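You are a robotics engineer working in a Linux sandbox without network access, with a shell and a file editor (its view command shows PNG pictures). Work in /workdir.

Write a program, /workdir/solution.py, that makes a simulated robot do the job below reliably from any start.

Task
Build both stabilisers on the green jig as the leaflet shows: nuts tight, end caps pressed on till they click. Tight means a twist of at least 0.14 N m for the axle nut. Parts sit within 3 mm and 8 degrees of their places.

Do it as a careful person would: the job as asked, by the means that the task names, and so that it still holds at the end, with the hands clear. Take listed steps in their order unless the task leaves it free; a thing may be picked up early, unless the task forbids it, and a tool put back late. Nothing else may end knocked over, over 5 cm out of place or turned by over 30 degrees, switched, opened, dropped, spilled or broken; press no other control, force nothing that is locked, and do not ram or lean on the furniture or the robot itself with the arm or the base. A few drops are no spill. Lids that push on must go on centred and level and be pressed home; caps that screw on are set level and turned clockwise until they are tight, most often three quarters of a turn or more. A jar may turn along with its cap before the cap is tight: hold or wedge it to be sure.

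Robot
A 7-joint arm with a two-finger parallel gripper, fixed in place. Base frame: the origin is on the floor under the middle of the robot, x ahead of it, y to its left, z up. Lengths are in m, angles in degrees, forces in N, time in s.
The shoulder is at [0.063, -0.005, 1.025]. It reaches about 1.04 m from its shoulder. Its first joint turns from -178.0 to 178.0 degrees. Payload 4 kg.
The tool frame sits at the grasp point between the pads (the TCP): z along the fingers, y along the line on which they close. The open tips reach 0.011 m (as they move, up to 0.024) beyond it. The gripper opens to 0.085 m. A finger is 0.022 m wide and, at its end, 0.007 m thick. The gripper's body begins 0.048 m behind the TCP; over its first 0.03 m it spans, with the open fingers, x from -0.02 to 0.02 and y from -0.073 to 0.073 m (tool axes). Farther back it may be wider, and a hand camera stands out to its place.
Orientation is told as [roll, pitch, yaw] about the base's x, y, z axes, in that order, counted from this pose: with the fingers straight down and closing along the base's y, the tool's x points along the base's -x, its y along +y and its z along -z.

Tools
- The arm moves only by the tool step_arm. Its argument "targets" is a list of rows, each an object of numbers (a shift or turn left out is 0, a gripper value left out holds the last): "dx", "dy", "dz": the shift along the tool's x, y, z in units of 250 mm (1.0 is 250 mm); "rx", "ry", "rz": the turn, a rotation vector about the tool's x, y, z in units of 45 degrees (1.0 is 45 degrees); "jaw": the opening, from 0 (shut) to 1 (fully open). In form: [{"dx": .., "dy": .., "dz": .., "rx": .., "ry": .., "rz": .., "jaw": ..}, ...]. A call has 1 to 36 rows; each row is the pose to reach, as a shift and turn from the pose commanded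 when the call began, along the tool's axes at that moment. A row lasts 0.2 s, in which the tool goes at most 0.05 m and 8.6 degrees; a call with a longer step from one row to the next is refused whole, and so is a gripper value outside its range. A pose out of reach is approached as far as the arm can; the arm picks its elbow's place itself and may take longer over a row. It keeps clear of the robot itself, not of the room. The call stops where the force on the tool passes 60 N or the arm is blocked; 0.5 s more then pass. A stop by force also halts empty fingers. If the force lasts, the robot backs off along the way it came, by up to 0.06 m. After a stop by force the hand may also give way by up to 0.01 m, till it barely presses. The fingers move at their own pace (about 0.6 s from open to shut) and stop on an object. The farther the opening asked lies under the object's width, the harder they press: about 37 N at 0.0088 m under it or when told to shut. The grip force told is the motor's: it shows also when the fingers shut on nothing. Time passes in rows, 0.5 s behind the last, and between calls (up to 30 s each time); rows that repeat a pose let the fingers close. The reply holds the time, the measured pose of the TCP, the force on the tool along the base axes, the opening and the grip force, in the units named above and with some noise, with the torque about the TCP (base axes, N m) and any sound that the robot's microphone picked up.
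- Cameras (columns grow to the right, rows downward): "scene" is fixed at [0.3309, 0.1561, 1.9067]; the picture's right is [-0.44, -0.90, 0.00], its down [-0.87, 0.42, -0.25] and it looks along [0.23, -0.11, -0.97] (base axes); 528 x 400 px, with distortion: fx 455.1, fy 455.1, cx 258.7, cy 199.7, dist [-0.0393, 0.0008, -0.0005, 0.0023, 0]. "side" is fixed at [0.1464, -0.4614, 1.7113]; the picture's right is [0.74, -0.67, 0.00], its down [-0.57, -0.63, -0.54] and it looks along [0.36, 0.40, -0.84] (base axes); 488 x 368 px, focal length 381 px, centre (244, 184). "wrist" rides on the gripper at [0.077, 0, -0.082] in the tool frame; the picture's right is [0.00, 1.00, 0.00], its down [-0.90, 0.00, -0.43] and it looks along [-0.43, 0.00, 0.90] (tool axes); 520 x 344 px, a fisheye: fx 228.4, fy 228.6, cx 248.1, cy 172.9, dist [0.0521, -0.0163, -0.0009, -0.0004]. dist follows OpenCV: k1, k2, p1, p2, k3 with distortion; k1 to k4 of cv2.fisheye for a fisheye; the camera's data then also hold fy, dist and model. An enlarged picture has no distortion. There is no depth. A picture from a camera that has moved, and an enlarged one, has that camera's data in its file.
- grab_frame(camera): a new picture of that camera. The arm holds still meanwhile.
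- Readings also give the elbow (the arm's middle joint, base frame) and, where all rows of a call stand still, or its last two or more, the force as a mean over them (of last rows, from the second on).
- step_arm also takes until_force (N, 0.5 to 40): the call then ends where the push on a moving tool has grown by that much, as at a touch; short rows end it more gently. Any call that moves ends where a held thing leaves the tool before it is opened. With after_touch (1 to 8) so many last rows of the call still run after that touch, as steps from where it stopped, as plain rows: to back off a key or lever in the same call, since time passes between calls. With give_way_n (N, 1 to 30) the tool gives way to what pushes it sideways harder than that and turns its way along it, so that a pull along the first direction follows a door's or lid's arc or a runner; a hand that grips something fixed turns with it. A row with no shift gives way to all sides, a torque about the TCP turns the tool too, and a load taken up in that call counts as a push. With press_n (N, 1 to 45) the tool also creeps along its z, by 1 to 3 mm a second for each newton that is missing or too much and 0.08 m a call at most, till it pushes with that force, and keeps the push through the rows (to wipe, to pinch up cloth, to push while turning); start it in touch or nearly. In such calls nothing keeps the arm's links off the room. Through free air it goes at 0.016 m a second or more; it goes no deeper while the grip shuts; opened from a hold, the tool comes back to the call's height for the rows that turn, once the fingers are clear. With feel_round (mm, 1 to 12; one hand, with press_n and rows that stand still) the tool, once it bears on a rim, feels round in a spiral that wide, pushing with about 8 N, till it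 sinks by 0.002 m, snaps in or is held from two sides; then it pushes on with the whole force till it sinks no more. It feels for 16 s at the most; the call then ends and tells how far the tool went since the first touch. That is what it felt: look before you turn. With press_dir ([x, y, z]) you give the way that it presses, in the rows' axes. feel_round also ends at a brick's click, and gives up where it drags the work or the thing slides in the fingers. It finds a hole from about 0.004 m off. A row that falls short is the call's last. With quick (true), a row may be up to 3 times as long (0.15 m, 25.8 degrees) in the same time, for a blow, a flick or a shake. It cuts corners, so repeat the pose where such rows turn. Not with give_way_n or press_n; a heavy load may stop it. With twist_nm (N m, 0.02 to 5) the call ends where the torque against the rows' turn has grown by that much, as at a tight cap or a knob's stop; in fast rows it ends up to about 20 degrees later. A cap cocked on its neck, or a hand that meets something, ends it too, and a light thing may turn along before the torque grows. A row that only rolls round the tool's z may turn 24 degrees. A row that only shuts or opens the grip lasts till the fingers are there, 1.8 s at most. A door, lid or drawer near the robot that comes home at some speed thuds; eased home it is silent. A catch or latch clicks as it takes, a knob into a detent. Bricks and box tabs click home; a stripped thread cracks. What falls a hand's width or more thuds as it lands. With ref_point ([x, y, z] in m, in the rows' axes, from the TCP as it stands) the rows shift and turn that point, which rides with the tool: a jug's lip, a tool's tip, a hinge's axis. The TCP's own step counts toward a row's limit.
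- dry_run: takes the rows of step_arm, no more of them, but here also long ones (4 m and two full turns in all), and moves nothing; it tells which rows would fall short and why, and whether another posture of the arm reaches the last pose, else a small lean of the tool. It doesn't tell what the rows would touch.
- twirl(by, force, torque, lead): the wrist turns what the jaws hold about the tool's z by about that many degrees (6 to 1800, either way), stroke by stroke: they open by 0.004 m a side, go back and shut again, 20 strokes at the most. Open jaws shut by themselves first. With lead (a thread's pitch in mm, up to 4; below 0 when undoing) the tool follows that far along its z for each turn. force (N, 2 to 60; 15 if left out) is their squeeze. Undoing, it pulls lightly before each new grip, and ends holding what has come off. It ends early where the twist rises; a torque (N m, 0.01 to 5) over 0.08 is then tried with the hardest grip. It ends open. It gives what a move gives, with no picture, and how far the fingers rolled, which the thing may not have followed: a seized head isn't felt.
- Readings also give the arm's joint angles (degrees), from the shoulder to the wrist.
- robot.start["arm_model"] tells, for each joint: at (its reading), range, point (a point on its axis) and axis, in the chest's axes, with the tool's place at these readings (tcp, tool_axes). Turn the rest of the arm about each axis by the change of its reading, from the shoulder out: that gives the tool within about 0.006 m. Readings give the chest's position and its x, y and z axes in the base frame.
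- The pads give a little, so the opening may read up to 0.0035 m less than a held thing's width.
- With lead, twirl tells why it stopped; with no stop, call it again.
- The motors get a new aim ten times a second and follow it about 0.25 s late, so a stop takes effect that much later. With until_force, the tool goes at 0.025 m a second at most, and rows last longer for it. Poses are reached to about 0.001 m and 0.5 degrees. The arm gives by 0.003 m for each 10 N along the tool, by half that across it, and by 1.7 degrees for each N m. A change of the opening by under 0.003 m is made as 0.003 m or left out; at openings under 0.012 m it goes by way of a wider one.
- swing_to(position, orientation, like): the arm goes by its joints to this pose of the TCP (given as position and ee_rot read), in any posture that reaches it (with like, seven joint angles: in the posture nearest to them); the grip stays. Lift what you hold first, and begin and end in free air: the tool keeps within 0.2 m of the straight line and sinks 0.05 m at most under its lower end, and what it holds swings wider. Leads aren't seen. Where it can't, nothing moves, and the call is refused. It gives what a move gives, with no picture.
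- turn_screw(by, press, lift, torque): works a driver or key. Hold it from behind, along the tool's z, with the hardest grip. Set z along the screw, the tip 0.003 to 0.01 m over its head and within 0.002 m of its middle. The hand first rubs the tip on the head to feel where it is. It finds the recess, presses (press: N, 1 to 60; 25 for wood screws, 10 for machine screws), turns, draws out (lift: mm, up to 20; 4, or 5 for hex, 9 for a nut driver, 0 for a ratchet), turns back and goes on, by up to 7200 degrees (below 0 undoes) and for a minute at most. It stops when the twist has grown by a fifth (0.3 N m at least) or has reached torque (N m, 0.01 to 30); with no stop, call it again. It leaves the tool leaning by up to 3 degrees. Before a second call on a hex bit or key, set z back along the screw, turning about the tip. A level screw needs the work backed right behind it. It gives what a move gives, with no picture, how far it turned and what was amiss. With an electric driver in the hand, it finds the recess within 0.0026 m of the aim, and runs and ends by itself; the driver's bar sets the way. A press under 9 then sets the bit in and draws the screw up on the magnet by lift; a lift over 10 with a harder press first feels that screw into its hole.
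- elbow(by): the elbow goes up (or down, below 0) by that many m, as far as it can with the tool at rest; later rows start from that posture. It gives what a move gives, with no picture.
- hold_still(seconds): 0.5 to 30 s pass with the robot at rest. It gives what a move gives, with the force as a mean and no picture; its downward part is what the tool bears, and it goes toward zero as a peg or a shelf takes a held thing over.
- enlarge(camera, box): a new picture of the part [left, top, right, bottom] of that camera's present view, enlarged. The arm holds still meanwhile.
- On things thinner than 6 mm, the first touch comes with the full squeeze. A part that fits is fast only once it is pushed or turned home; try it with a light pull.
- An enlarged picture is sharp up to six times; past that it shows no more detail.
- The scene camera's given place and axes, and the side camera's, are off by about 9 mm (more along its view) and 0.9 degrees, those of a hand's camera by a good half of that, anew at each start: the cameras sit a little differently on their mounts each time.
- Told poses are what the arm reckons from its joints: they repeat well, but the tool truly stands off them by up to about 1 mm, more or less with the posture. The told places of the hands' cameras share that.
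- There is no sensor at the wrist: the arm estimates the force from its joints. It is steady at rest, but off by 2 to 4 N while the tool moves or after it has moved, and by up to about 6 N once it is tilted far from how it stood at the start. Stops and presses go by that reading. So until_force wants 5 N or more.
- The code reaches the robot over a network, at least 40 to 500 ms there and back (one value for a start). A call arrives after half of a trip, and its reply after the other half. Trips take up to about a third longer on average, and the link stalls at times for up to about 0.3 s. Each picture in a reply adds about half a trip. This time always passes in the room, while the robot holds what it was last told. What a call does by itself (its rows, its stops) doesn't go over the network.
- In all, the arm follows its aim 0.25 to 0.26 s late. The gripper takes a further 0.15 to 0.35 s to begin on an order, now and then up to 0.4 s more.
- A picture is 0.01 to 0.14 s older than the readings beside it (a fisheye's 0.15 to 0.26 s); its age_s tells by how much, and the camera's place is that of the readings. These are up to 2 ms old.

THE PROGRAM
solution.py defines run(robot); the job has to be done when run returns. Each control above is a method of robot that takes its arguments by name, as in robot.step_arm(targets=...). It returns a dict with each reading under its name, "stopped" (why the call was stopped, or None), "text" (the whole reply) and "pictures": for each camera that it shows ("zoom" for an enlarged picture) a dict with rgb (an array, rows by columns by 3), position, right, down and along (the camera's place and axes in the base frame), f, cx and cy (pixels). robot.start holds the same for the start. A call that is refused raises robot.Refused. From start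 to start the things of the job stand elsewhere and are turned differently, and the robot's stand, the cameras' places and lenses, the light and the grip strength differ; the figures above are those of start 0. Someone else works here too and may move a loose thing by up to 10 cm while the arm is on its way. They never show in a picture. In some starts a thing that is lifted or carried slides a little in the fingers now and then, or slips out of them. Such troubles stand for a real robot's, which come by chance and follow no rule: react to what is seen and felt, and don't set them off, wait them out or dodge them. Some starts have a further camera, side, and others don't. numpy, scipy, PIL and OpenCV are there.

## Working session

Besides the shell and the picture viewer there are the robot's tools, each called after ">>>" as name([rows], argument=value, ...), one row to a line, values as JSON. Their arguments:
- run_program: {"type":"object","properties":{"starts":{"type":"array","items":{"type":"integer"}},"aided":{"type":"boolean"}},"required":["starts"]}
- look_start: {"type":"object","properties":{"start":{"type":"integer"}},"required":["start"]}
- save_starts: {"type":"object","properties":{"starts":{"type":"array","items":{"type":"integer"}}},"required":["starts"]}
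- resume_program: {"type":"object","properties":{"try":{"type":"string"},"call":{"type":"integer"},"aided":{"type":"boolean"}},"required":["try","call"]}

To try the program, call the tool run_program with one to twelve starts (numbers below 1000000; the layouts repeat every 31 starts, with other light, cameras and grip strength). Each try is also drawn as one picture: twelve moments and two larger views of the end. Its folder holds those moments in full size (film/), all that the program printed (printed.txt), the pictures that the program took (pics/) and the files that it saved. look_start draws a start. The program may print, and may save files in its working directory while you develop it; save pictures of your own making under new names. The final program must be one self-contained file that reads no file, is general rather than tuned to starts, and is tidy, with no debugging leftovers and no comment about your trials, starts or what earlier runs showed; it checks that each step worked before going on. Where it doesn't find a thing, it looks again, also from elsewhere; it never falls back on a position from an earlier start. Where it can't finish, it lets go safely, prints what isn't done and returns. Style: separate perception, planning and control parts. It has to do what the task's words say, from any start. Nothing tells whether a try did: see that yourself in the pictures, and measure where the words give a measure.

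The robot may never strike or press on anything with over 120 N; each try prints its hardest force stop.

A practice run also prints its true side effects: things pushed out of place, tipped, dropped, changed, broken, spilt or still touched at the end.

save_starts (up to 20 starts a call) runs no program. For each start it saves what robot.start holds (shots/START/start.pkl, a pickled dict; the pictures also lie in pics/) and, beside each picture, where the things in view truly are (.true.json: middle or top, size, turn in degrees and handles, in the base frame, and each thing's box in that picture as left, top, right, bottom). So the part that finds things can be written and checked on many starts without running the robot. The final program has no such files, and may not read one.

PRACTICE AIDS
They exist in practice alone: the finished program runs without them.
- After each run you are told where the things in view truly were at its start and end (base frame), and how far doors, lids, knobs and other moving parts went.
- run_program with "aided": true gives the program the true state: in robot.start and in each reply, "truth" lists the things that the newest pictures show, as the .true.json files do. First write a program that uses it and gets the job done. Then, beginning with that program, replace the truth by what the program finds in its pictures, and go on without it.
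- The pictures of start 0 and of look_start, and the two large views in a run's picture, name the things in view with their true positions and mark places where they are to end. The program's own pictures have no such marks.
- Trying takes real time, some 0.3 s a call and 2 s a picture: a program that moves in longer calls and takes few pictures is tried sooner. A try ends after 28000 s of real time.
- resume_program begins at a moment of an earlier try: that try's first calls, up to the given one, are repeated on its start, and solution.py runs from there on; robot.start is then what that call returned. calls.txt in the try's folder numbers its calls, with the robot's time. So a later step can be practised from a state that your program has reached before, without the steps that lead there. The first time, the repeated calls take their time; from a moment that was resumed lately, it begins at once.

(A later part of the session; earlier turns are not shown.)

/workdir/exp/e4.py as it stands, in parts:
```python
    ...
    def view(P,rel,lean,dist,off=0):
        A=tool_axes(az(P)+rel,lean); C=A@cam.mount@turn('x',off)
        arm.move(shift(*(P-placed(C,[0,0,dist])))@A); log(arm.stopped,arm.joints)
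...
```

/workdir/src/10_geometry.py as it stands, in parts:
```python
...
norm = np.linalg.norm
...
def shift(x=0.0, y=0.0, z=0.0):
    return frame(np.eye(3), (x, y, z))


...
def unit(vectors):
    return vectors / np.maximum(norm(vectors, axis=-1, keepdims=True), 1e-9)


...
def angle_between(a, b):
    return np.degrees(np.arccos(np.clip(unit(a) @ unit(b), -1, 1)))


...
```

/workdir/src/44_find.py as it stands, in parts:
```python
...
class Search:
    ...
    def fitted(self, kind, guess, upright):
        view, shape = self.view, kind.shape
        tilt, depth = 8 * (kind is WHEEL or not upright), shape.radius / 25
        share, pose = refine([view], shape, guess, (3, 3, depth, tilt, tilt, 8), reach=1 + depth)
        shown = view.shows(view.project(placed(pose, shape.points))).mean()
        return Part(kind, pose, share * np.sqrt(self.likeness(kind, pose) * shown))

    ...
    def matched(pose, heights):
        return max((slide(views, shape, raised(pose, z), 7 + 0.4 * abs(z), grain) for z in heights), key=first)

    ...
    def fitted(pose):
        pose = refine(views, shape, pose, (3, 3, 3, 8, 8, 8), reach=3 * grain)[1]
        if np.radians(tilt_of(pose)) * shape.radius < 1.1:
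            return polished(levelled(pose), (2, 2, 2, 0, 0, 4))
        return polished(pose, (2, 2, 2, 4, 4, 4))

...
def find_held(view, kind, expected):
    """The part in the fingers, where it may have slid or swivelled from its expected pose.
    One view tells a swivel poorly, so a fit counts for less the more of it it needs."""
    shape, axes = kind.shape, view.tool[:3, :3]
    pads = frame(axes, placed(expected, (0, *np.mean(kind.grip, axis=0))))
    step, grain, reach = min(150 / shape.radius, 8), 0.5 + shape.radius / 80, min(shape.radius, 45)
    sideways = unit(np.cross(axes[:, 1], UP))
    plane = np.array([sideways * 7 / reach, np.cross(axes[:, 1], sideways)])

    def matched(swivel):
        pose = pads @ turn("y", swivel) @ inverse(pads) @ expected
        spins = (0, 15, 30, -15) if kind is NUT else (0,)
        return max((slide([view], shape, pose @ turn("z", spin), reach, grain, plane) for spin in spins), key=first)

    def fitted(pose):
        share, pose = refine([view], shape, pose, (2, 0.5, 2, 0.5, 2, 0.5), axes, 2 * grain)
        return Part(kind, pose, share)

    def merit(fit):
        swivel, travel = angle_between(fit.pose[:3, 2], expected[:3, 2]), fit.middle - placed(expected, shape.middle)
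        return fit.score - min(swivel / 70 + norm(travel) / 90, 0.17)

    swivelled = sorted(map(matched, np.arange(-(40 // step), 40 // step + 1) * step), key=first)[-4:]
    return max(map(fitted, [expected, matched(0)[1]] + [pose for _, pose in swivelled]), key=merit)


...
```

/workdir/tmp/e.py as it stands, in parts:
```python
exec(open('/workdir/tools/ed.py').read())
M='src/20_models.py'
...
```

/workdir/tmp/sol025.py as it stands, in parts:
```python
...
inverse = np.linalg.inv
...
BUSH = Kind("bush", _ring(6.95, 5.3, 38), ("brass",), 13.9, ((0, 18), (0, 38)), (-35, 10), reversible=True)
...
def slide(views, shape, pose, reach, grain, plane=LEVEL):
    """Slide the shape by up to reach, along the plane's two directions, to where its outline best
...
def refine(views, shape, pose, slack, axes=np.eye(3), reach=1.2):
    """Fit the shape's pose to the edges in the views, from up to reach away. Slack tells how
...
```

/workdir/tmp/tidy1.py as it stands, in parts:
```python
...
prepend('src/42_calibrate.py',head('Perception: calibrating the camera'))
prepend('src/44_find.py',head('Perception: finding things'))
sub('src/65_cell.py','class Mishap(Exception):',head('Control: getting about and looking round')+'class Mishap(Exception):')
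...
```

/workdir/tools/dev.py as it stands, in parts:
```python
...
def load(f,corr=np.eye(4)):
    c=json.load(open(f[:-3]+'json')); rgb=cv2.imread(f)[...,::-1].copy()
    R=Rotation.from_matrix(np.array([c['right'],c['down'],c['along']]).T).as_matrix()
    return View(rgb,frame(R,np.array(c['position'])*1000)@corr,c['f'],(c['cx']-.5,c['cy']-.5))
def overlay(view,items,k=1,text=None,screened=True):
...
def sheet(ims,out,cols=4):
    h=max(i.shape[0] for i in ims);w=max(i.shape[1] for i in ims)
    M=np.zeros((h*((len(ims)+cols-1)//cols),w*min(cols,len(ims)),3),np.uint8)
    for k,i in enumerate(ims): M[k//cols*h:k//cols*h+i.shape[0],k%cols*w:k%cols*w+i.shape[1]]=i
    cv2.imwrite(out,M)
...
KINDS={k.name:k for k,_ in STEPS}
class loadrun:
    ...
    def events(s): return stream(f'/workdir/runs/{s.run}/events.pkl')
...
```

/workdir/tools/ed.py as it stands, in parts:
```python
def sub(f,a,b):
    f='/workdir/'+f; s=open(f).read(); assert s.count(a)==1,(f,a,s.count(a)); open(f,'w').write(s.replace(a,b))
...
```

```bash
cd /workdir && cat exp/devhead.py tools/dev.py tools/lg.sh tools/sum.sh tools/wig.py tmp/hh.py build.sh; tools/lg.sh 025_start107 | sed -n 95,175p
```

```text
import pickle as _pk, time as _time, sys as _sys, re as _re, traceback as _tb
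_LOG=open('log.txt','w'); _T0=_time.time(); _VF=open('views.pkl','wb'); _EF=open('events.pkl','wb')
np.set_printoptions(precision=1,suppress=True,linewidth=200)
class _S: t=0; n=0; call=0; cell=None
def log(*a): print(f'[{_time.time()-_T0:.0f} t{_S.t:.0f} c{_S.call} v{_S.n-1}]',*[f'{x:.2f}' if isinstance(x,(float,np.floating)) else x for x in a],file=_LOG,flush=True)
def _ev(**k): _pk.dump(k,_EF); _EF.flush()
def _snap(sc): return dict(jig=sc.jig,boards=[(1 if s is board_shape(1) else -1,p) for s,p in sc.boards],spots=sc.spots,clutter=np.float32(sc.clutter),loose=[(p.kind.name,p.pose) for p in sc.loose],fitted=[(p.kind.name,p.pose) for p in sc.fitted],stations=[(s.name,s.socket,s.tip) for s in sc.stations])
def _j(p): return placed(inverse(_S.cell.scene.jig),p)
def _rel(a,b): return np.r_[b[:3,3]-a[:3,3],motion_values(b@inverse(a))[3:]]
def _wrap(owner,name,after,before=None):
    f=owner[name] if isinstance(owner,dict) else getattr(owner,name)
    def _w(*a,**k):
        b=before(*a,**k) if before else None
        r=f(*a,**k)
        if after: after(r,b,*a,**k)
        return r
    owner.__setitem__(name,_w) if isinstance(owner,dict) else setattr(owner,name,_w)
def _a(v,b,self,*a):
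    f=_sys._getframe(2)
    while f.f_code.co_name in('look','<lambda>','_w','look_at'): f=f.f_back
    v.n=_S.n; _S.n+=1; _S.call+=1; c=_S.cell
    _pk.dump(dict(pose=v.pose,tool=v.tool,focal=v.focal,centre=v.centre,tag=f.f_code.co_name,args=a,opening=self.arm.opening,joints=self.arm.joints,corr=self.correction,mount=self.given_mount,gains=self.gains,call=_S.call,scene=_snap(c.scene)),_VF); _VF.flush()
_wrap(Camera,'look',_a)
def _a(r,b,self,reply):
    _S.t=reply['t']; _S.call+=hasattr(self,'aim')
    x=' | '.join(l for l in reply['text'].split('\n') if not l.startswith(('t:','position','ee_rot','elbow','chest','joint','wrist_force','moment','grip_width','finger_force','mean force','pictures')))
    if x and hasattr(self,'aim'): log('   said:',x[:260],self.force,'op',self.opening)
_wrap(Arm,'_read',_a)
_wrap(Cell,'__init__',None,lambda self,r: setattr(_S,'cell',self))
_wrap(Cell,'unwind',lambda r,b,s: log('unwind',b,s.arm.joints),lambda s:s.arm.joints)
_wrap(Arm,'raise_elbow',lambda r,b,s: log('elbow',b,s.joints),lambda s:s.joints)
_wrap(Arm,'wiggle',lambda r,b,s,p,ra,tw: log('   wiggle',ra,tw,'dz',s.pose[2,3]-b,s.force),lambda s,*a:s.pose[2,3])
_wrap(Arm,'dab',lambda r,b,s,g,l: log('   wiggle dab','dz',s.pose[2,3]-b,s.force),lambda s,*a:s.pose[2,3])
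G=globals()
_wrap(G,'calibrate',lambda r,b,s: log('cal',len(s),motion_values(r[0]),r[2]))
def _pp(p): return f"{p.kind.name} {p.score:.2f}"+(f"/t{tilt_of(p.pose):.0f}" if tilt_of(p.pose)>3 else '')+f"@{','.join(str(int(x)) for x in _j(p.middle)[:2])}"
_wrap(G,'find_parts',lambda r,b,v,*a: log('found',len(v),'views',len(r),' '.join(map(_pp,r))))
def _a(r,b,views,part,*a): log(' pinpoint',_pp(r),'z',_j(r.pose[:3,3])[2],r.middle-part.middle); _ev(what='pinpoint',views=[v.n for v in views],kind=r.kind.name,guess=part.pose,pose=r.pose,score=r.score)
_wrap(G,'pinpoint',_a)
def _a(r,b,view,kind,e,*a): views=[view]; T=inverse(views[0].tool); log(' held',kind.name,r.score,_rel(T@e,T@r.pose)); _ev(what='held',views=[v.n for v in views],kind=kind.name,guess=e,pose=r.pose,score=r.score)
_wrap(G,'find_held',_a)
def _a(r,b,view,kind,e,*a): log(' onbolt',kind.name,r.score,_rel(e,r.pose)); _ev(what='onbolt',views=[view.n],kind=kind.name,guess=e,pose=r.pose,score=r.score)
_wrap(G,'find_on_bolt',_a)
_wrap(G,'turned_to_head',lambda r,b,v,p,*a: log('  head',heading((inverse(p)@r)[:3,0])))
def _a(r,b,views,shape,pose,*a,**k):
    if shape in (BOLT_TIP,SOCKET) and _S.cell.scene.stations:
        n='tip' if shape is BOLT_TIP else 'socket'; log('  '+n,r[0],min(((r[1]-s.socket)[:2,3] for s in _S.cell.scene.stations),key=norm)); _ev(what=n,views=[v.n for v in views],kind=n,guess=pose,pose=r[1],score=r[0])
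_wrap(G,'refine',_a)
_wrap(Handler,'pick',lambda r,b,s,p: log(' picked lean',s.held.lean,s.held.part[:3,3],'op',s.arm.opening,s.arm.squeeze,s.arm.joints))
_wrap(Handler,'set_down',lambda r,b,s: log(' set down',_pp(s.scene.loose[-1])))
_wrap(Handler,'let_go',None,lambda s,o,*a,**k: s.held and log('  let go at',_j((s.arm.pose@s.held.part)[:3,3]),'tilt',tilt_of(s.arm.pose@s.held.part),s.arm.force))
_wrap(Builder,'enter',lambda r,b,s,t,*a: log('  enter',r,(s.arm.pose@s.held.part-t@s.held.part)[:3,3],s.arm.force))
_wrap(Arm,'twirl',lambda r,b,s,a,t: log('  twirled',a,t,r))
_wrap(Builder,'fit',None,lambda s,k,h,st: log('FIT',k.name,st.name))
Mishap.__init__=lambda s,m: log('MISHAP',m)
GiveUp.__init__=lambda s,m: log('GIVEUP',m)
_run=run
def run(robot):
    try: _run(robot)
    except BaseException: log('CRASH',_tb.format_exc()); raise SystemExit('crashed, see log.txt') from None
    log('END')
_wrap(Planner,'push',lambda r,b,s,p: log(' push',_pp(p),r and (_j(r[0][:3,3]),_j(r[1][:3,3]),r[2],round(180-tilt_of(r[0])))))
_wrap(G,'find_jig',lambda r,b,v: log('jig',None if r is None else (r[:3,3],round(heading(r[:3,0]),1))))
import glob,json,os,pickle,sys
for f in sorted(glob.glob('/workdir/src/*.py')):
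    exec(compile(open(f).read(),f,'exec'))
np.set_printoptions(precision=2,suppress=True,linewidth=170)
def load(f,corr=np.eye(4)):
    c=json.load(open(f[:-3]+'json')); rgb=cv2.imread(f)[...,::-1].copy()
    R=Rotation.from_matrix(np.array([c['right'],c['down'],c['along']]).T).as_matrix()
    return View(rgb,frame(R,np.array(c['position'])*1000)@corr,c['f'],(c['cx']-.5,c['cy']-.5))
def overlay(view,items,k=1,text=None,screened=True):
    im=cv2.resize(np.clip(view.rgb[...,::-1],0,255).astype(np.uint8),None,fx=k,fy=k,interpolation=cv2.INTER_CUBIC)
    for shape,pose in items:
        o=Outline(view,shape,pose,screened)
        if len(o.points)==0: continue
        px,_=o.drawn(pose); _,_,off,cl=o.measure(pose,3)
        for p,a,c in zip(px,off,cl):
            q=np.round((p+.5)*k-.5).astype(int)
            cv2.circle(im,(int(q[0]),int(q[1])),1 if k>=3.5 else 0,(0,255,0) if abs(a)<1.8 and c>.4 else (255,0,255),-1)
    if text: cv2.putText(im,text,(3,14),0,.45,(0,255,255),1)
    return im
def sheet(ims,out,cols=4):
    h=max(i.shape[0] for i in ims);w=max(i.shape[1] for i in ims)
    M=np.zeros((h*((len(ims)+cols-1)//cols),w*min(cols,len(ims)),3),np.uint8)
    for k,i in enumerate(ims): M[k//cols*h:k//cols*h+i.shape[0],k%cols*w:k%cols*w+i.shape[1]]=i
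    cv2.imwrite(out,M)
def stream(f):
    out=[]
    with open(f,'rb') as h:
        while True:
            try: x=pickle.load(h)
            except Exception: return out
            out+=x if isinstance(x,list) else [x]
KINDS={k.name:k for k,_ in STEPS}
class loadrun:
    def __init__(s,run):
        s.run=run; s.D=stream(f'/workdir/runs/{run}/views.pkl'); s.F=sorted(glob.glob(f'/workdir/runs/{run}/pics/*zoom.png'),key=lambda f:int(f.split('/')[-1].split('_')[0])); s.C={}; s.F=s.F[max(len(s.F)-len(s.D),0):]
    def __len__(s): return min(len(s.D),len(s.F))
    def __iter__(s): return (s[i] for i in range(len(s)))
    def __getitem__(s,i):
        if i not in s.C:
            d,f=s.D[i],s.F[i]; o=int(round(d.get('opening',85)))
            v=View(cv2.imread(f)[...,::-1]*np.float32(d.get('gains',1)),d['pose'],d['focal'],d['centre'],d['tool'],[(finger_shape(o,o),d['tool'])]); v.d=d; v.tag=d['tag']; v.file=f; v.n=i; s.C[i]=v
        return s.C[i]
    def events(s): return stream(f'/workdir/runs/{s.run}/events.pkl')
    def scene(s,i): return mkscene(s.D[i]['scene'])
def mkscene(d):
    sc=Scene(); sc.jig=d['jig']; sc.boards=[(board_shape(k),p) for k,p in d['boards']]; sc.spots=d['spots']; sc.clutter=d.get('clutter',np.zeros((0,3)))
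    sc.loose=[Part(KINDS[n],p) for n,p in d['loose']]; sc.fitted=[Part(KINDS[n],p) for n,p in d['fitted']]; sc.stations=[Station(*x) for x in d['stations']]
    return sc
def reach_of(start): return Reach(pickle.load(open(f'/workdir/shots/{start}/start.pkl','rb')))
def truth_pose(t):
    return shift(*(1000*np.array(t['centre'])))@turn('z',t['yaw'])
def calib006(run):
    V=loadrun(run); T=pickle.load(open(f'/workdir/runs/{run}/truth.pkl','rb'))
    j=[t for t in T if 'jig' in t['name']][0]
    J=shift(1000*j['centre'][0],1000*j['centre'][1],762)@turn('z',j['yaw'])
    D=[]
    for i,v in enumerate([v for v in V if v.tag=='cal']):
        m,P=slide(v,SOCKET,J@shift(*SOCKETS[i%2],7.5),15,.7); q,P=refine([v],SOCKET,P,[5,5,5,1,1,5])
        o=Outline(v,SOCKET,P); px,n,off,cl=o.measure(P,3); k=(cl>.5)&(abs(off)<1.5)
        D.append((v,v.pose.copy(),o.points[k],px[k],n[k],i%2))
    def res(x):
        out=[]
        for v,p0,pts,px,n,i in D:
            v.pose=p0@small_motion(x[:6]); P=J@shift(*x[6:9])@turn('z',x[9])@shift(x[10]*(2*i-1),-48,7.5)
            out.append(((v.project(placed(P,pts))-px)*n).sum(1)*v.pixel_size(P[:3,3])); v.pose=p0
        return np.concatenate(out)
    o=least_squares(res,np.r_[np.zeros(10),72])
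    print(run,o.x,np.sqrt(np.mean(o.fun**2)))
    for v in V: v.pose=v.pose@small_motion(o.x[:6])
    return V,T,J@shift(*o.x[6:9])@turn('z',o.x[9])
from scipy.spatial import cKDTree
def fitdims(make,x0,cases,slack=[3,3,3,2,2,5],iters=4,reach=6):
    x=np.array(x0,float); poses=[c[1] for c in cases]
    for it in range(iters):
        S=make(*x); obs=[]
        for i,(vs,_) in enumerate(cases):
            q,poses[i]=refine(vs,S,poses[i],slack)
            for v in vs:
                o=Outline(v,S,poses[i]); px,n,off,cl=o.measure(poses[i],reach if it<iters-2 else 3); obs.append((v,i,px[cl>.5]))
        def res(y):
            S=make(*y[:len(x)]); out=[]
            for v,i,px in obs:
                P=shift(*y[len(x)+3*i:len(x)+3*i+3])@poses[i]
                d,n=Outline(v,S,P,False).drawn(P); k=cKDTree(d).query(px)[1]
                out.append(np.abs(((px-d[k])*n[k]).sum(1)))
            return np.r_[np.concatenate(out),(y[:len(x)]-x0)*.3]
        y0=np.r_[x,np.zeros(3*len(cases))]
        def jac(y):
            r=res(y); return np.array([np.clip((res(y+.01*e)-r)/.01,-20,20) for e in np.eye(len(y))]).T
        o=least_squares(res,y0,jac,loss='soft_l1',f_scale=.7,max_nfev=5); x=o.x[:len(x)]
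        poses=[shift(*o.x[len(x)+3*i:len(x)+3*i+3])@p for i,p in enumerate(poses)]
    return x,poses
def run006(s):
    C=pickle.load(open('/workdir/tmp/cal006.pkl','rb'))[s]; V=loadrun(f'006_start{s}')
    for v,d in zip(V,C[0]): v.pose=d['pose']
    return V,pickle.load(open(f'/workdir/runs/006_start{s}/truth.pkl','rb')),C[1]
S11=(31,32,33,36,37,38,41,44,45,46,49)
def run011(s):
    r=f'011_start{s}'; L=lambda n:pickle.load(open(f'/workdir/runs/{r}/{n}.pkl','rb'))
    return [v for v in loadrun(r) if v.tag=='survey'],L('truth'),L('jig')
def balanced(V,J):
    ring=np.array([(x+14*np.cos(a),y+14*np.sin(a),7.5) for x,y in SOCKETS for a in np.arange(0,6.2,.2)]); c=[]
    for v in V:
        px=v.project(placed(J,ring)); px=px[v.shows(px)]
        if len(px) and v.tag.startswith('survey'): c.append(v.colours(px[None])[0])
    g=115/np.median(np.vstack(c),0); out=[]
    for v in V:
        w=View((v.rgb*g).astype(np.float32),v.pose,v.focal,v.centre); w.tool,w.d,w.tag,w.file=v.tool,v.d,v.tag,v.file
        o=int(round(v.d.get('opening',85))); w.screens=[(finger_shape(o,o),w.tool)]; out.append(w)
    return out
def run011(s):
    r=f'011_start{s}'; L=lambda n:pickle.load(open(f'/workdir/runs/{r}/{n}.pkl','rb'))
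    return [v for v in balanced(loadrun(r),L('jig')) if v.tag=='survey'],L('truth'),L('jig')
def mosaic(V,J,items=(),z=-10,k=1.4,labels=()):
    xs,ys=np.meshgrid(np.arange(-640,640,1/k),np.arange(140,-300,-1/k)); P=placed(J,np.dstack([xs,ys,np.full(xs.shape,z)]))
    M=np.zeros(xs.shape+(3,),np.uint8); best=np.full(xs.shape,1e9)
    for v in V:
        px=v.project(P).astype(np.float32); d=np.abs(px-260).max(-1); im=cv2.remap(overlay(v,items),px[...,0],px[...,1],cv2.INTER_LINEAR)
        m=(d<best)&(d<259); M[m]=im[m]; best[m]=d[m]
    for t,p in labels:
        q=placed(inverse(J),p); cv2.putText(M,t,(int((q[0]+640)*k)-20,int((140-q[1])*k)-18),0,.42,(0,255,255),1)
    return M
import time,collections
ALL=collections.Counter([k for k,_ in STEPS]*2)
def scene011(s):
    V,T,J=run011(s); sc=Scene(); sc.jig=J; sc.boards=list(zip([board_shape(-1),board_shape(1)],pickle.load(open('/workdir/tmp/boards.pkl','rb'))[s])); sc.sockets=[J@shift(x,y) for x,y in SOCKETS]
    return V,T,sc
def shrunk(v,k):
    if k>=1: return v
    w=View(cv2.resize(v.rgb.astype(np.float32),None,fx=k,fy=k,interpolation=cv2.INTER_AREA),v.pose,v.focal*k,(v.centre+.5)*k-.5,v.tool,v.screens); w.n=v.n; w.d=v.d; return w
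#!/bin/sh
sed -E 's/^\[[0-9]+ /[/; s/the force on the tool changed by as much as was asked/FORCE/; s/stopped in row/stop/' /workdir/runs/$1/log.txt | tr -s ' ' | cut -c1-${2:-200}
#!/bin/bash
# sum.sh NNN : one block per start with mishaps
for d in /workdir/runs/$1_*; do r=$(basename $d); s=${r#*start}; echo "== $r L$((s%31)) grip $(grep -m1 -o 'picked.* op [0-9.]* [0-9.]*' $d/log.txt | awk '{print $NF}') wiggles $(grep -c wiggle $d/log.txt) snaps $(grep -c snap $d/log.txt) stagings $(grep -c 'set down' $d/log.txt) $(tail -1 $d/log.txt)"; grep -h "MISHAP\|GIVEUP\|CRASH\|crack" $d/log.txt | sed -E 's/^\[[0-9]+ t[0-9]+ /[/; s/MISHAP the //; s/ out of the fingers//' | head -${2:-14} | tr '\n' ';'; echo; grep -h -i "refus\|Error" $d/printed.txt | head -3; done
import glob,re,sys,collections
for f in sorted(glob.glob(f'/workdir/runs/{sys.argv[1]}_*/log.txt')):
    out=[];n=0;k='';i=0;st=[];ph=''
    for l in open(f):
        if 'FIT' in l: k=l.split()[-2]; ph='pick'
        if 'picked' in l: ph='carry'
        if ' held ' in l: i=0
        if 'wiggle' in l: n+=1
        if 'let go' in l: ph='after'
        if 'set down' in l: ph='pick'
        if ' enter ' in l:
            i+=1; ph='in'
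            if n or 'False' in l: out.append(f"{k}{i}:{n}{'' if 'True' in l else 'F'}")
            n=0
        if 'said' in l and not (ph=='after' and k in('nut','cap')): st.append(f"{k}/{ph}/{re.search(r' (c\d+)',l)[1]}/"+('force' if 'force on the tool changed' in l else l.split('said:')[1][1:22]))
    print(f.split('/')[-2][-7:],' '.join(out),'||',' '.join(st[:9]))
exec(open('/workdir/tools/dev.py').read())
out=[]
for d in sorted(glob.glob(f'/workdir/runs/{sys.argv[2]}_*'))[int(sys.argv[1])::2]:
    r=os.path.basename(d); V=loadrun(r)
    for e in V.events():
        if e['what']=='held':
            k=KINDS[e['kind']]; vs=[shrunk(V[i],860/V[i].focal) for i in e['views']]
            p=find_held(vs[0],k,e['guess']); T=inverse(vs[0].tool)
            dv=(T@p.pose-T@e['guess'])[:3,3]; ang=motion_values(T@p.pose@inverse(T@e['guess']))[4]
            s=f"{r[-2:]}/{e['views'][0]}:{e['score']:.2f}>{p.score:.2f}"+(f"[{dv[0]:.0f},{dv[2]:.0f},{ang:.0f}]" if norm(dv)>2.5 or abs(ang)>3 else '')
            if k is BOLT: s+=f"h{heading((inverse(e['guess'])@turned_to_head([V[e['views'][0]+1]],p.pose))[:3,0]):.0f}"
            out.append((k.name,s,p.score))
        if e['what']=='tip':
            v=V[e['views'][0]]; v=shrunk(v,860/v.focal); sc=refine([v],BOLT_TIP,raised(e['pose'],.4),(2,2,0,0,0,0))[0]; out.append(('tip',f"{r[-2:]}/{e['views'][0]}:{e['score']:.2f}>{sc:.2f}",sc))
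pickle.dump(out,open(f'/workdir/tmp/pp{sys.argv[1]}.pkl','wb'))
#!/bin/sh
cd /workdir; python - "$@" <<'P'
import sys,glob
parts=[open(f).read().strip('\n') for f in sorted(glob.glob('src/*.py'))+sys.argv[1:]]
open('solution.py','w').write('\n\n\n'.join(parts)+'\n')
P
python -m py_compile solution.py
[t972 c488 v212] found 14 views 15 bracket 0.81@-219,-122 bracket 0.81@200,-112 wheel 0.80@435,-121 wheel 0.77/t9@-452,-201 washer 0.95@-315,-120 washer 0.95@-310,-70 washer 0.94@295,-71 washer 0.93@2
[t1014 c494 v215] said: out of reach, approached as far as the arm can: row 1 [-0.8 -0.6 -2. ] op 85.20
[t1014 c494 v215] elbow [-37.1 35.9 -51.5 96.5 1.5 28.3 43.2] [ -8.3 26.1 -5.5 97.7 -46.7 37.8 82.2]
[t1041 c524 v233] found 21 views 16 wheel 0.85@434,-122 wheel 0.78/t9@-453,-201 bracket 0.74@200,-113 bracket 0.72@-219,-122 washer 0.95@-309,-71 washer 0.94@-315,-121 washer 0.94@294,-122 washer 0.92
[t1082 c530 v235] pinpoint bush 0.10/t8@-62,-43 z 45.84 [-23.8 -2.1 44.5]
[t1082 c530 v235] found 2 views 0 
[t1082 c530 v235] MISHAP the bush is no longer where it was seen
[t1082 c530 v235] FIT bush left
[t1091 c534 v237] found 2 views 1 bush 0.37/t28@-83,-46
[t1102 c540 v239] pinpoint bush 0.15/t92@-74,-44 z 12.07 [ 7.4 -5.1 -8.7]
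[t1102 c540 v239] found 2 views 0 
[t1102 c540 v239] MISHAP the bush is no longer where it was seen
[t1102 c540 v239] FIT bush left
[t1109 c544 v241] found 2 views 0 
[t1142 c572 v255] found 14 views 15 bracket 0.81@-219,-122 bracket 0.80@200,-113 wheel 0.79@435,-122 wheel 0.77/t9@-452,-201 washer 0.95@-314,-120 washer 0.95@-309,-70 washer 0.94@294,-72 washer 0.93@
[t1209 c607 v276] found 21 views 16 wheel 0.85@434,-122 wheel 0.78/t9@-453,-201 bracket 0.73@199,-113 bracket 0.73@-220,-122 washer 0.95@-309,-71 washer 0.94@-315,-120 washer 0.93@294,-122 washer 0.92
[t1249 c613 v278] pinpoint bush 0.05/t35@-139,6 z 47.36 [-21. 29.9 42.9]
[t1249 c613 v278] found 2 views 0 
[t1249 c613 v278] MISHAP the bush is no longer where it was seen
[t1249 c613 v278] GIVEUP too many tries went wrong
[t1255 c614 v278] END
```

```bash
cd /workdir && tools/lg.sh 025_start107 | sed -n 28,56p; python tools/wig.py 025; cat tools/ev.py
```

```text
[t206 c110 v34] onbolt bolt 0.76 [-0.7 -0.7 0.1 0. 0.2 0.1]
[t206 c110 v34] FIT bush left
[t218 c116 v36] pinpoint bush 0.78@-366,-114 z -9.10 [0.9 0.1 0.9]
[t229 c121 v36] picked lean -10.30 [-4.8 -0. 42.4] op 13.60 36.20 [ 82.1 64. -11.8 41.9 12.5 64.7 -8.1]
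[t234 c124 v37] held bush 0.48 [-3.8 0.6 3.4 0.3 1.5 0.1]
[t234 c124 v37] tip 0.49 [ 0.4 -0.5]
[t240 c128 v37] enter True [ 0.1 -0.3 -4.1] [ 1.2 0.9 -0.9]
[t242 c129 v37] said: stop 1: FORCE; the commanded pose now lies on the row's line, as far along as the tool got [ 0.7 -0.3 -0.6] op 13.30
[t243 c130 v37] said: stop 1: FORCE; the commanded pose now lies on the row's line, as far along as the tool got [ 0.6 -1. -0.5] op 13.30
[t244 c131 v37] let go at [-71.8 -47.3 85. ] tilt 0.43 [ 0.5 -1. -0.6]
[t251 c136 v38] tip 0.30 [ 0.7 -1.3]
[t251 c136 v38] onbolt bush 0.14 [ 1.6 -1.6 38.4 -0.6 -0.4 -0. ]
[t251 c136 v38] MISHAP the bush is not on the jig
[t251 c136 v38] FIT bush left
[t254 c140 v40] found 2 views 0 
[t288 c168 v54] found 14 views 16 bracket 0.80@-219,-122 wheel 0.79@435,-121 wheel 0.77/t9@-452,-201 bracket 0.77@200,-113 washer 0.95@-315,-120 washer 0.94@-309,-71 washer 0.93@295,-71 washer 0.93@29
[t329 c174 v56] pinpoint bush 0.17/t16@-82,-48 z 56.31 [ -3.4 -27.6 54.5]
[t329 c174 v56] found 2 views 0 
[t329 c174 v56] MISHAP the bush is no longer where it was seen
[t329 c174 v56] FIT bush left
[t336 c178 v58] found 2 views 0 
[t372 c206 v72] found 14 views 16 bracket 0.82@200,-112 bracket 0.80@-219,-122 wheel 0.80@435,-121 wheel 0.77/t9@-452,-201 washer 0.95@-315,-120 washer 0.95@-309,-71 washer 0.94@295,-71 washer 0.93@29
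[t413 c212 v74] pinpoint bush 0.05/t59@-85,-26 z 5.57 [10.3 -8.3 -4.8]
[t413 c212 v74] found 2 views 0 
[t413 c212 v74] MISHAP the bush is no longer where it was seen
[t413 c212 v74] FIT bush left
[t420 c216 v76] found 2 views 0 
[t456 c244 v90] found 14 views 16 bracket 0.82@200,-112 bracket 0.80@-219,-122 wheel 0.79@435,-121 wheel 0.77/t9@-452,-201 washer 0.95@-315,-120 washer 0.94@-310,-70 washer 0.94@295,-71 washer 0.93@29
[t498 c250 v92] pinpoint bush 0.05/t18@-116,-22 z 29.75 [-12.2 4.2 27.6]
tart101 wheel2:14F bracket1:1 || bush/in/c149/force spacer/in/c340/force nut/in/c469/force nut/in/c470/force nut/in/c512/force nut/in/c513/force
tart102  || nut/in/c429/force nut/in/c430/force nut/carry/c465/heard: thud | stopped nut/in/c506/force nut/in/c507/force
tart104 bolt1:1 wheel2:5 || washer/in/c262/force spacer/in/c311/force spacer/in/c312/force nut/in/c482/force nut/in/c483/force nut/in/c525/force nut/in/c526/force
tart105  || washer/in/c232/force nut/in/c440/force nut/in/c441/force nut/in/c483/force nut/in/c484/force
tart107  || bush/in/c129/force bush/in/c130/force bush/pick/c297/out of reach, approac bush/pick/c327/out of reach, approac bush/pick/c494/out of reach, approac
tart109 wheel2:1 || bolt/carry/c95/stopped in row 10: th nut/in/c491/force nut/in/c492/force nut/in/c534/force nut/in/c535/force
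tart110  || wheel/pick/c167/stopped in row 4: the washer/in/c245/force bracket/pick/c362/stopped in row 3: the nut/in/c460/force nut/in/c461/force nut/in/c503/force nut/in/c504/force
tart131 wheel2:2 || bolt/carry/c73/force nut/in/c471/force nut/in/c472/force nut/in/c514/force nut/in/c515/force
tart138  || nut/in/c482/force nut/in/c483/force nut/in/c525/force nut/in/c526/force cap/pick/c606/out of reach, approac cap/carry/c618/out of reach, approac
tart139 wheel2:2 || bolt/carry/c95/out of reach, approac bolt/pick/c103/out of reach, approac washer/in/c301/force spacer/carry/c363/force spacer/carry/c364/force spacer/in/c387/force spacer/in/c388/force nut/in/c515/force nut/in/c516/force
start96 bolt1:1 wheel2:2 || nut/in/c435/force nut/in/c436/force nut/in/c478/force nut/in/c479/force
start97 wheel2:10 || nut/in/c452/force nut/in/c453/force nut/in/c495/force nut/in/c496/force
exec(open('/workdir/tools/dev.py').read())
import re
# ev.py 'what kind' scale cols run[:a:b]...   fitted overlays
pat,k,cols=sys.argv[1],float(sys.argv[2]),int(sys.argv[3]); ims=[]
SH={'tip':BOLT_TIP,'socket':SOCKET,**{n:x.shape for n,x in KINDS.items()}}
for r in sys.argv[4:]:
    r,*ab=r.split(':'); ab=[int(x) for x in ab] or [0,9999]; V=loadrun(r)
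    for e in V.events():
        if re.search(pat,e['what']+' '+e['kind']) and ab[0]<=e['views'][-1]<=ab[-1]:
            for i in e['views']:
                ims.append(overlay(V[i],[(SH[e['kind']],e['pose'])],k,f"{r[-3:]} {i} {e['what']} {e['score']:.2f} t{tilt_of(e['pose']):.0f}"))
sheet(ims,'/workdir/tmp/a.png',cols)
```

```bash
cd /workdir && grep -h " held bush" runs/025_*/log.txt runs/023_*/log.txt | cut -d']' -f2- | tr -s ' ' | paste - - | head -40; sed -n 118,140p runs/025_start107/calls.txt | cut -c1-200
```

```text
 held bush 0.76 [ 0.5 0.5 -0.8 0.3 -0.4 0. ]	 held bush 0.68 [-0.1 0.5 -0.9 0.4 -0.4 0. ]
 held bush 0.62 [-0.1 0.3 0.5 -0.5 0.1 -0. ]	 held bush 0.74 [ 0.2 -0.1 -0.1 0.5 -0. 0. ]
 held bush 0.71 [ 0.2 0.2 0.7 0.4 -0.1 -0. ]	 held bush 0.66 [-0.5 0.2 -0.4 0.4 -0. 0. ]
 held bush 0.79 [ 0.4 -0.5 -0.9 -0.3 -0.3 -0. ]	 held bush 0.82 [ 1. -0.4 -0.5 -0.4 -0.3 -0. ]
 held bush 0.48 [-3.8 0.6 3.4 0.3 1.5 0.1]	 held bush 0.81 [-0. 0.1 -0.4 0. 0.1 -0. ]
 held bush 0.71 [-1.2 -0. 0.6 0.4 0.1 -0. ]	 held bush 0.66 [-0.1 -0. -1. -0.4 -0. -0. ]
 held bush 0.64 [ 0.4 -0.2 -0.4 0. -0.1 0. ]	 held bush 0.68 [ 0.1 0.2 -1.1 -0.3 -0.1 0. ]
 held bush 0.79 [-0.3 0.1 -0.4 -0.1 -0.4 -0. ]	 held bush 0.54 [-0.1 0. 0.1 -0.1 0. -0. ]
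 held bush 0.58 [-0.2 -0.2 -0.5 0.3 -0.1 0. ]	 held bush 0.65 [ 0.2 -0.4 -0.1 0.3 -0. 0. ]
 held bush 0.64 [ 0.2 -0.2 -0.2 -0.3 -0.1 -0. ]	 held bush 0.73 [-0.6 -0.7 -0.8 -0.4 -0.4 -0. ]
 held bush 0.76 [ 0.3 -0.9 -0.7 0.1 -0.3 0. ]	 held bush 0.72 [ 0. -0.1 -0.8 -0.5 -0.3 -0. ]
 held bush 0.78 [ 2.9 0.2 9.8 -0.9 3.5 0. ]	 held bush 0.69 [ 0.5 0.4 -0.5 -0.1 -0.2 -0. ]
 held bush 0.68 [-0. 0.3 -0.2 0.1 -0.2 0. ]	 held bush 0.71 [-0. -0. -0.3 0.2 0.1 -0. ]
 held bush 0.63 [-0.3 0.1 -1.1 -0. 0.1 -0. ]	 held bush 0.74 [ 0.3 0. -0.4 0.5 -0.3 0. ]
 held bush 0.76 [ 0.2 0. -0.5 0.5 -0.3 0. ]	 held bush 0.63 [ 0.6 0.3 0.1 0.2 -0.1 0. ]
 held bush 0.68 [-0.3 0.2 -0.7 0.3 -0.2 0. ]	 held bush 0.72 [-0.5 -0.1 -0.2 -0.4 0.1 -0. ]
 held bush 0.66 [ 0.1 -0.1 -0.3 -0.4 0.2 0. ]	 held bush 0.65 [ 0.2 0.1 0.1 0.3 -0.1 -0. ]
 held bush 0.63 [-0.7 0.2 0. 0.3 -0.1 0. ]	 held bush 0.64 [ 0.6 0.3 -1.7 -0.3 -0.2 0. ]
 held bush 0.74 [ 0.2 0. -1.1 0.5 -0.2 0. ]	 held bush 0.61 [-0. 0.2 -0.6 -0.4 -0.3 -0. ]
 held bush 0.55 [ 0.8 0. -0.2 -0.1 -0.3 0. ]	 held bush 0.80 [ 0.2 -0.3 -0.9 0.5 -0.4 0. ]
 held bush 0.59 [ 0.2 -0. -0.6 -0.2 -0.1 -0. ]	 held bush 0.62 [ 0.6 0. -1.2 0.3 -0.3 0. ]
 held bush 0.63 [ 0.1 0. -0.5 0.3 -0.3 0. ]	 held bush 0.71 [ 0.8 -0.2 -1.4 0.1 -0.2 0. ]
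 held bush 0.67 [ 0.3 -0.3 -0.5 0.4 -0.3 0. ]	
118 224.4 s step_arm
119 225.7 s step_arm
120 227.1 s step_arm
121 228.6 s step_arm
122 232.1 s step_arm
123 233.6 s hold_still
124 234.0 s enlarge
125 235.4 s step_arm
126 236.7 s step_arm
127 237.9 s step_arm
128 240.3 s step_arm
129 241.9 s step_arm
130 243.3 s step_arm
131 244.4 s step_arm
132 245.8 s step_arm
133 247.5 s step_arm
134 249.3 s step_arm
135 250.7 s hold_still
136 251.0 s enlarge
137 252.9 s step_arm
138 254.3 s hold_still
139 254.6 s enlarge
140 255.2 s enlarge
```

```bash
cd /workdir && cat > tmp/q.py <<'E'
exec(open('/workdir/tools/dev.py').read())
V=loadrun('025_start107'); e=[e for e in V.events() if e['what']=='held' and e['views']==[37]][0]
v=V[37]; T=inverse(v.tool)
ims=[overlay(v,[],1.2),overlay(v,[(BUSH.shape,e['guess'])],1.2,'guess'),overlay(v,[(BUSH.shape,e['pose'])],1.2,'fit')]
sheet(ims,'/workdir/tmp/a.png',3)
axes=v.tool[:3,:3]
for sl in [(2,.5,2,.5,2,.5),(.5,.5,.5,.5,.5,.5),(.5,.5,2,.5,.5,.5)]:
  for r in (1.5,.8):
    s,p=refine([v],BUSH.shape,e['guess'],sl,axes,r); print(sl,r,s,(T@p-T@e['guess'])[:3,3])
E
python tmp/q.py
```

```text
(2, 0.5, 2, 0.5, 2, 0.5) 1.5 0.29720981177579275 [-1.7   0.78  0.  ]
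(2, 0.5, 2, 0.5, 2, 0.5) 0.8 0.21145156819150496 [-0.45  0.16 -0.79]
(0.5, 0.5, 0.5, 0.5, 0.5, 0.5) 1.5 0.1933827726552086 [-0.28  0.06 -0.43]
(0.5, 0.5, 0.5, 0.5, 0.5, 0.5) 0.8 0.19408707677784368 [-0.22  0.09 -0.4 ]
(0.5, 0.5, 2, 0.5, 0.5, 0.5) 1.5 0.1892107486972792 [-0.01  0.05 -0.79]
(0.5, 0.5, 2, 0.5, 0.5, 0.5) 0.8 0.1907081137943196 [ 0.05  0.09 -0.78]
```

View /workdir/tmp/a.png

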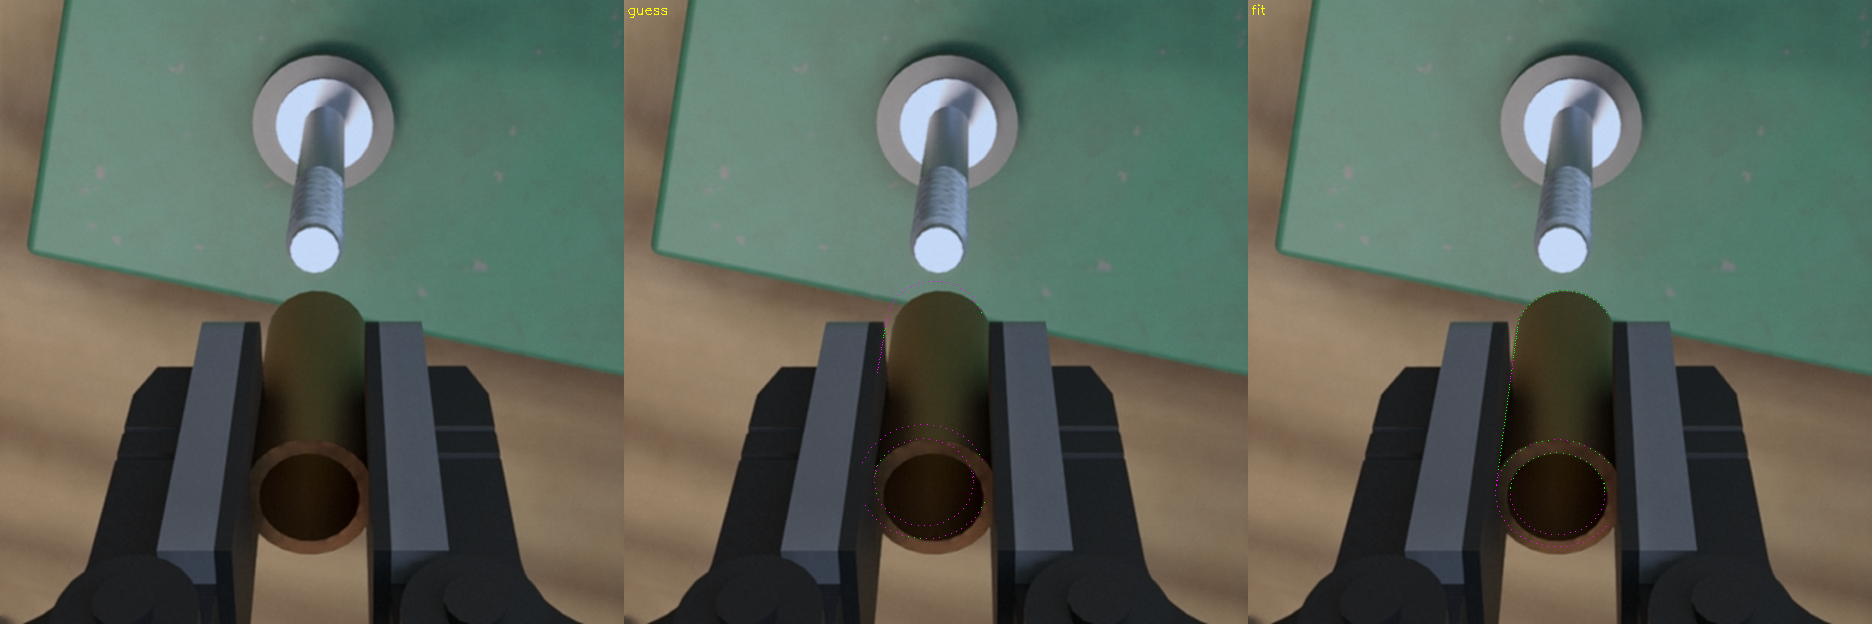

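```bash
cd /workdir && cat tools/ed.py; grep -n "LEVEL" src/10_geometry.py; python - <<'E'
exec(open('tools/ed.py').read())
sub('src/44_find.py','''    swivelled = sorted(map(matched, np.arange(-(40 // step), 40 // step + 1) * step), key=first)[-4:]
    return max(map(fitted, [expected, matched(0)[1]] + [pose for _, pose in swivelled]), key=merit)
''','''    matches = sorted(map(matched, np.arange(-(40 // step), 40 // step + 1) * step), key=first)[-4:]
    matches += [matched(0), slide([view], shape, expected, 4, grain / 2)]
    fit = max(map(fitted, [expected] + [pose for _, pose in matches]), key=merit)
    sight = unit(fit.middle - view.eye)
    return max([fit] + [fitted(shift(*depth * sight) @ fit.pose) for depth in (-6, -3, 0, 3, 6)], key=merit)
''')
E
cat > tmp/hh.py <<'E'
exec(open('/workdir/tools/dev.py').read())
out=[]
for d in sorted(sum((glob.glob(f'/workdir/runs/{n}_*') for n in sys.argv[2:]),[]))[int(sys.argv[1])::2]:
    r=os.path.basename(d); V=loadrun(r)
    for e in V.events():
        if e['what']=='held':
            k=KINDS[e['kind']]; v=V[e['views'][0]]
            p=find_held(v,k,e['guess']); T=inverse(v.tool)
            dv=(T@p.pose-T@e['guess'])[:3,3]; d0=(T@e['pose']-T@e['guess'])[:3,3]
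            out.append((r,v.n,k.name,e['score'],p.score,d0,dv,angle_between(e['pose'][:3,2],e['guess'][:3,2]),angle_between(p.pose[:3,2],e['guess'][:3,2])))
pickle.dump(out,open(f'/workdir/tmp/pp{sys.argv[1]}.pkl','wb'))
E
export OMP_NUM_THREADS=1 OPENBLAS_NUM_THREADS=1; time (python tmp/hh.py 0 025 023 & python tmp/hh.py 1 025 023; wait)
cat > tmp/hh2.py <<'E'
import pickle,numpy as np
np.set_printoptions(precision=1,suppress=True)
o=pickle.load(open('/workdir/tmp/pp0.pkl','rb'))+pickle.load(open('/workdir/tmp/pp1.pkl','rb'))
for k in sorted({x[2] for x in o}):
    a=[x for x in o if x[2]==k]; print(k,len(a),np.percentile([x[3] for x in a],[0,10,50]).round(2).tolist(),np.percentile([x[4] for x in a],[0,10,50]).round(2).tolist(),'mad',np.percentile(np.abs([x[5] for x in a]),85,axis=0),np.percentile(np.abs([x[6] for x in a]),85,axis=0))
for x in o:
    if np.linalg.norm(x[5]-x[6])>.9 or x[4]<.5: print(x[0],x[1],x[2],f'{x[3]:.2f}>{x[4]:.2f}',x[5],x[6],f'{x[7]:.1f}>{x[8]:.1f}')
E
python tmp/hh2.py
```

```text
def sub(f,a,b):
    f='/workdir/'+f; s=open(f).read(); assert s.count(a)==1,(f,a,s.count(a)); open(f,'w').write(s.replace(a,b))
def between(f,a,b,new):
    f='/workdir/'+f; s=open(f).read(); i=s.index(a); j=s.index(b,i) if b else len(s); open(f,'w').write(s[:i]+new+s[j:])
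7:LEVEL = np.eye(3)[:2]
bolt 57 [0.37, 0.45, 0.53] [0.41, 0.49, 0.54] mad [0.7 0.5 1. ] [0.5 0.5 0.8]
bracket 44 [0.71, 0.74, 0.77] [0.71, 0.75, 0.78] mad [0.4 0.5 1. ] [0.4 0.5 1. ]
bush 45 [0.48, 0.6, 0.68] [0.54, 0.62, 0.68] mad [0.6 0.4 1.1] [0.6 0.4 1. ]
cap 45 [0.48, 0.61, 0.75] [0.49, 0.68, 0.76] mad [0.9 0.4 1.3] [1.  0.4 1.2]
nut 46 [0.55, 0.6, 0.67] [0.55, 0.61, 0.67] mad [0.8 0.4 1.3] [0.8 0.4 1.2]
spacer 50 [0.57, 0.63, 0.69] [0.58, 0.63, 0.69] mad [0.8 0.4 1.1] [0.8 0.4 1.1]
washer 88 [0.64, 0.69, 0.74] [0.64, 0.69, 0.74] mad [0.7 0.4 0.7] [0.7 0.4 0.7]
wheel 45 [0.64, 0.67, 0.71] [0.64, 0.67, 0.71] mad [1.  0.4 0.5] [1.  0.4 0.5]
023_start100 39 bolt 0.47>0.49 [-0.3  0.4  0.4] [-0.3  0.5  0.4] 0.2>0.2
023_start112 26 bolt 0.44>0.48 [ 0.8  0.2 -1.1] [ 0.4  0.1 -0.1] 0.4>0.3
025_start101 26 bolt 0.37>0.52 [ 0.9  0.7 -1.6] [ 0.5  0.6 -0.4] 1.2>0.1
025_start101 31 bolt 0.41>0.54 [ 0.3  0.7 -1. ] [-0.   0.6 -0.2] 1.0>0.2
025_start104 27 bolt 0.41>0.41 [-0.2  0.5  0.1] [-0.1  0.5 -0.2] 0.5>0.5
025_start104 31 bolt 0.48>0.49 [-0.3  0.5  1.1] [-0.   0.4  0.3] 0.7>0.1
025_start107 37 bush 0.48>0.69 [-3.8  0.6  3.4] [-0.5  0.9 -1.7] 1.5>0.2
025_start110 102 cap 0.48>0.49 [-1.9  0.   1.1] [-2.   0.   1.3] 1.1>1.1
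025_start138 27 bolt 0.47>0.47 [-0.3  0.1  0.3] [-0.2  0.   0.1] 0.4>0.4
025_start138 32 bolt 0.46>0.48 [-0.1  0.   0.2] [-0.   0.1 -0. ] 0.4>0.2
023_start95 28 bolt 0.49>0.49 [-0.3 -0.   0.2] [-0.2 -0.   0.1] 0.1>0.1
025_start102 26 bolt 0.51>0.52 [-0.3  0.1  0.5] [ 0.3 -0.  -0.8] 0.5>0.4
real	2m51.269s
user	5m6.629s
sys	0m22.110s
```

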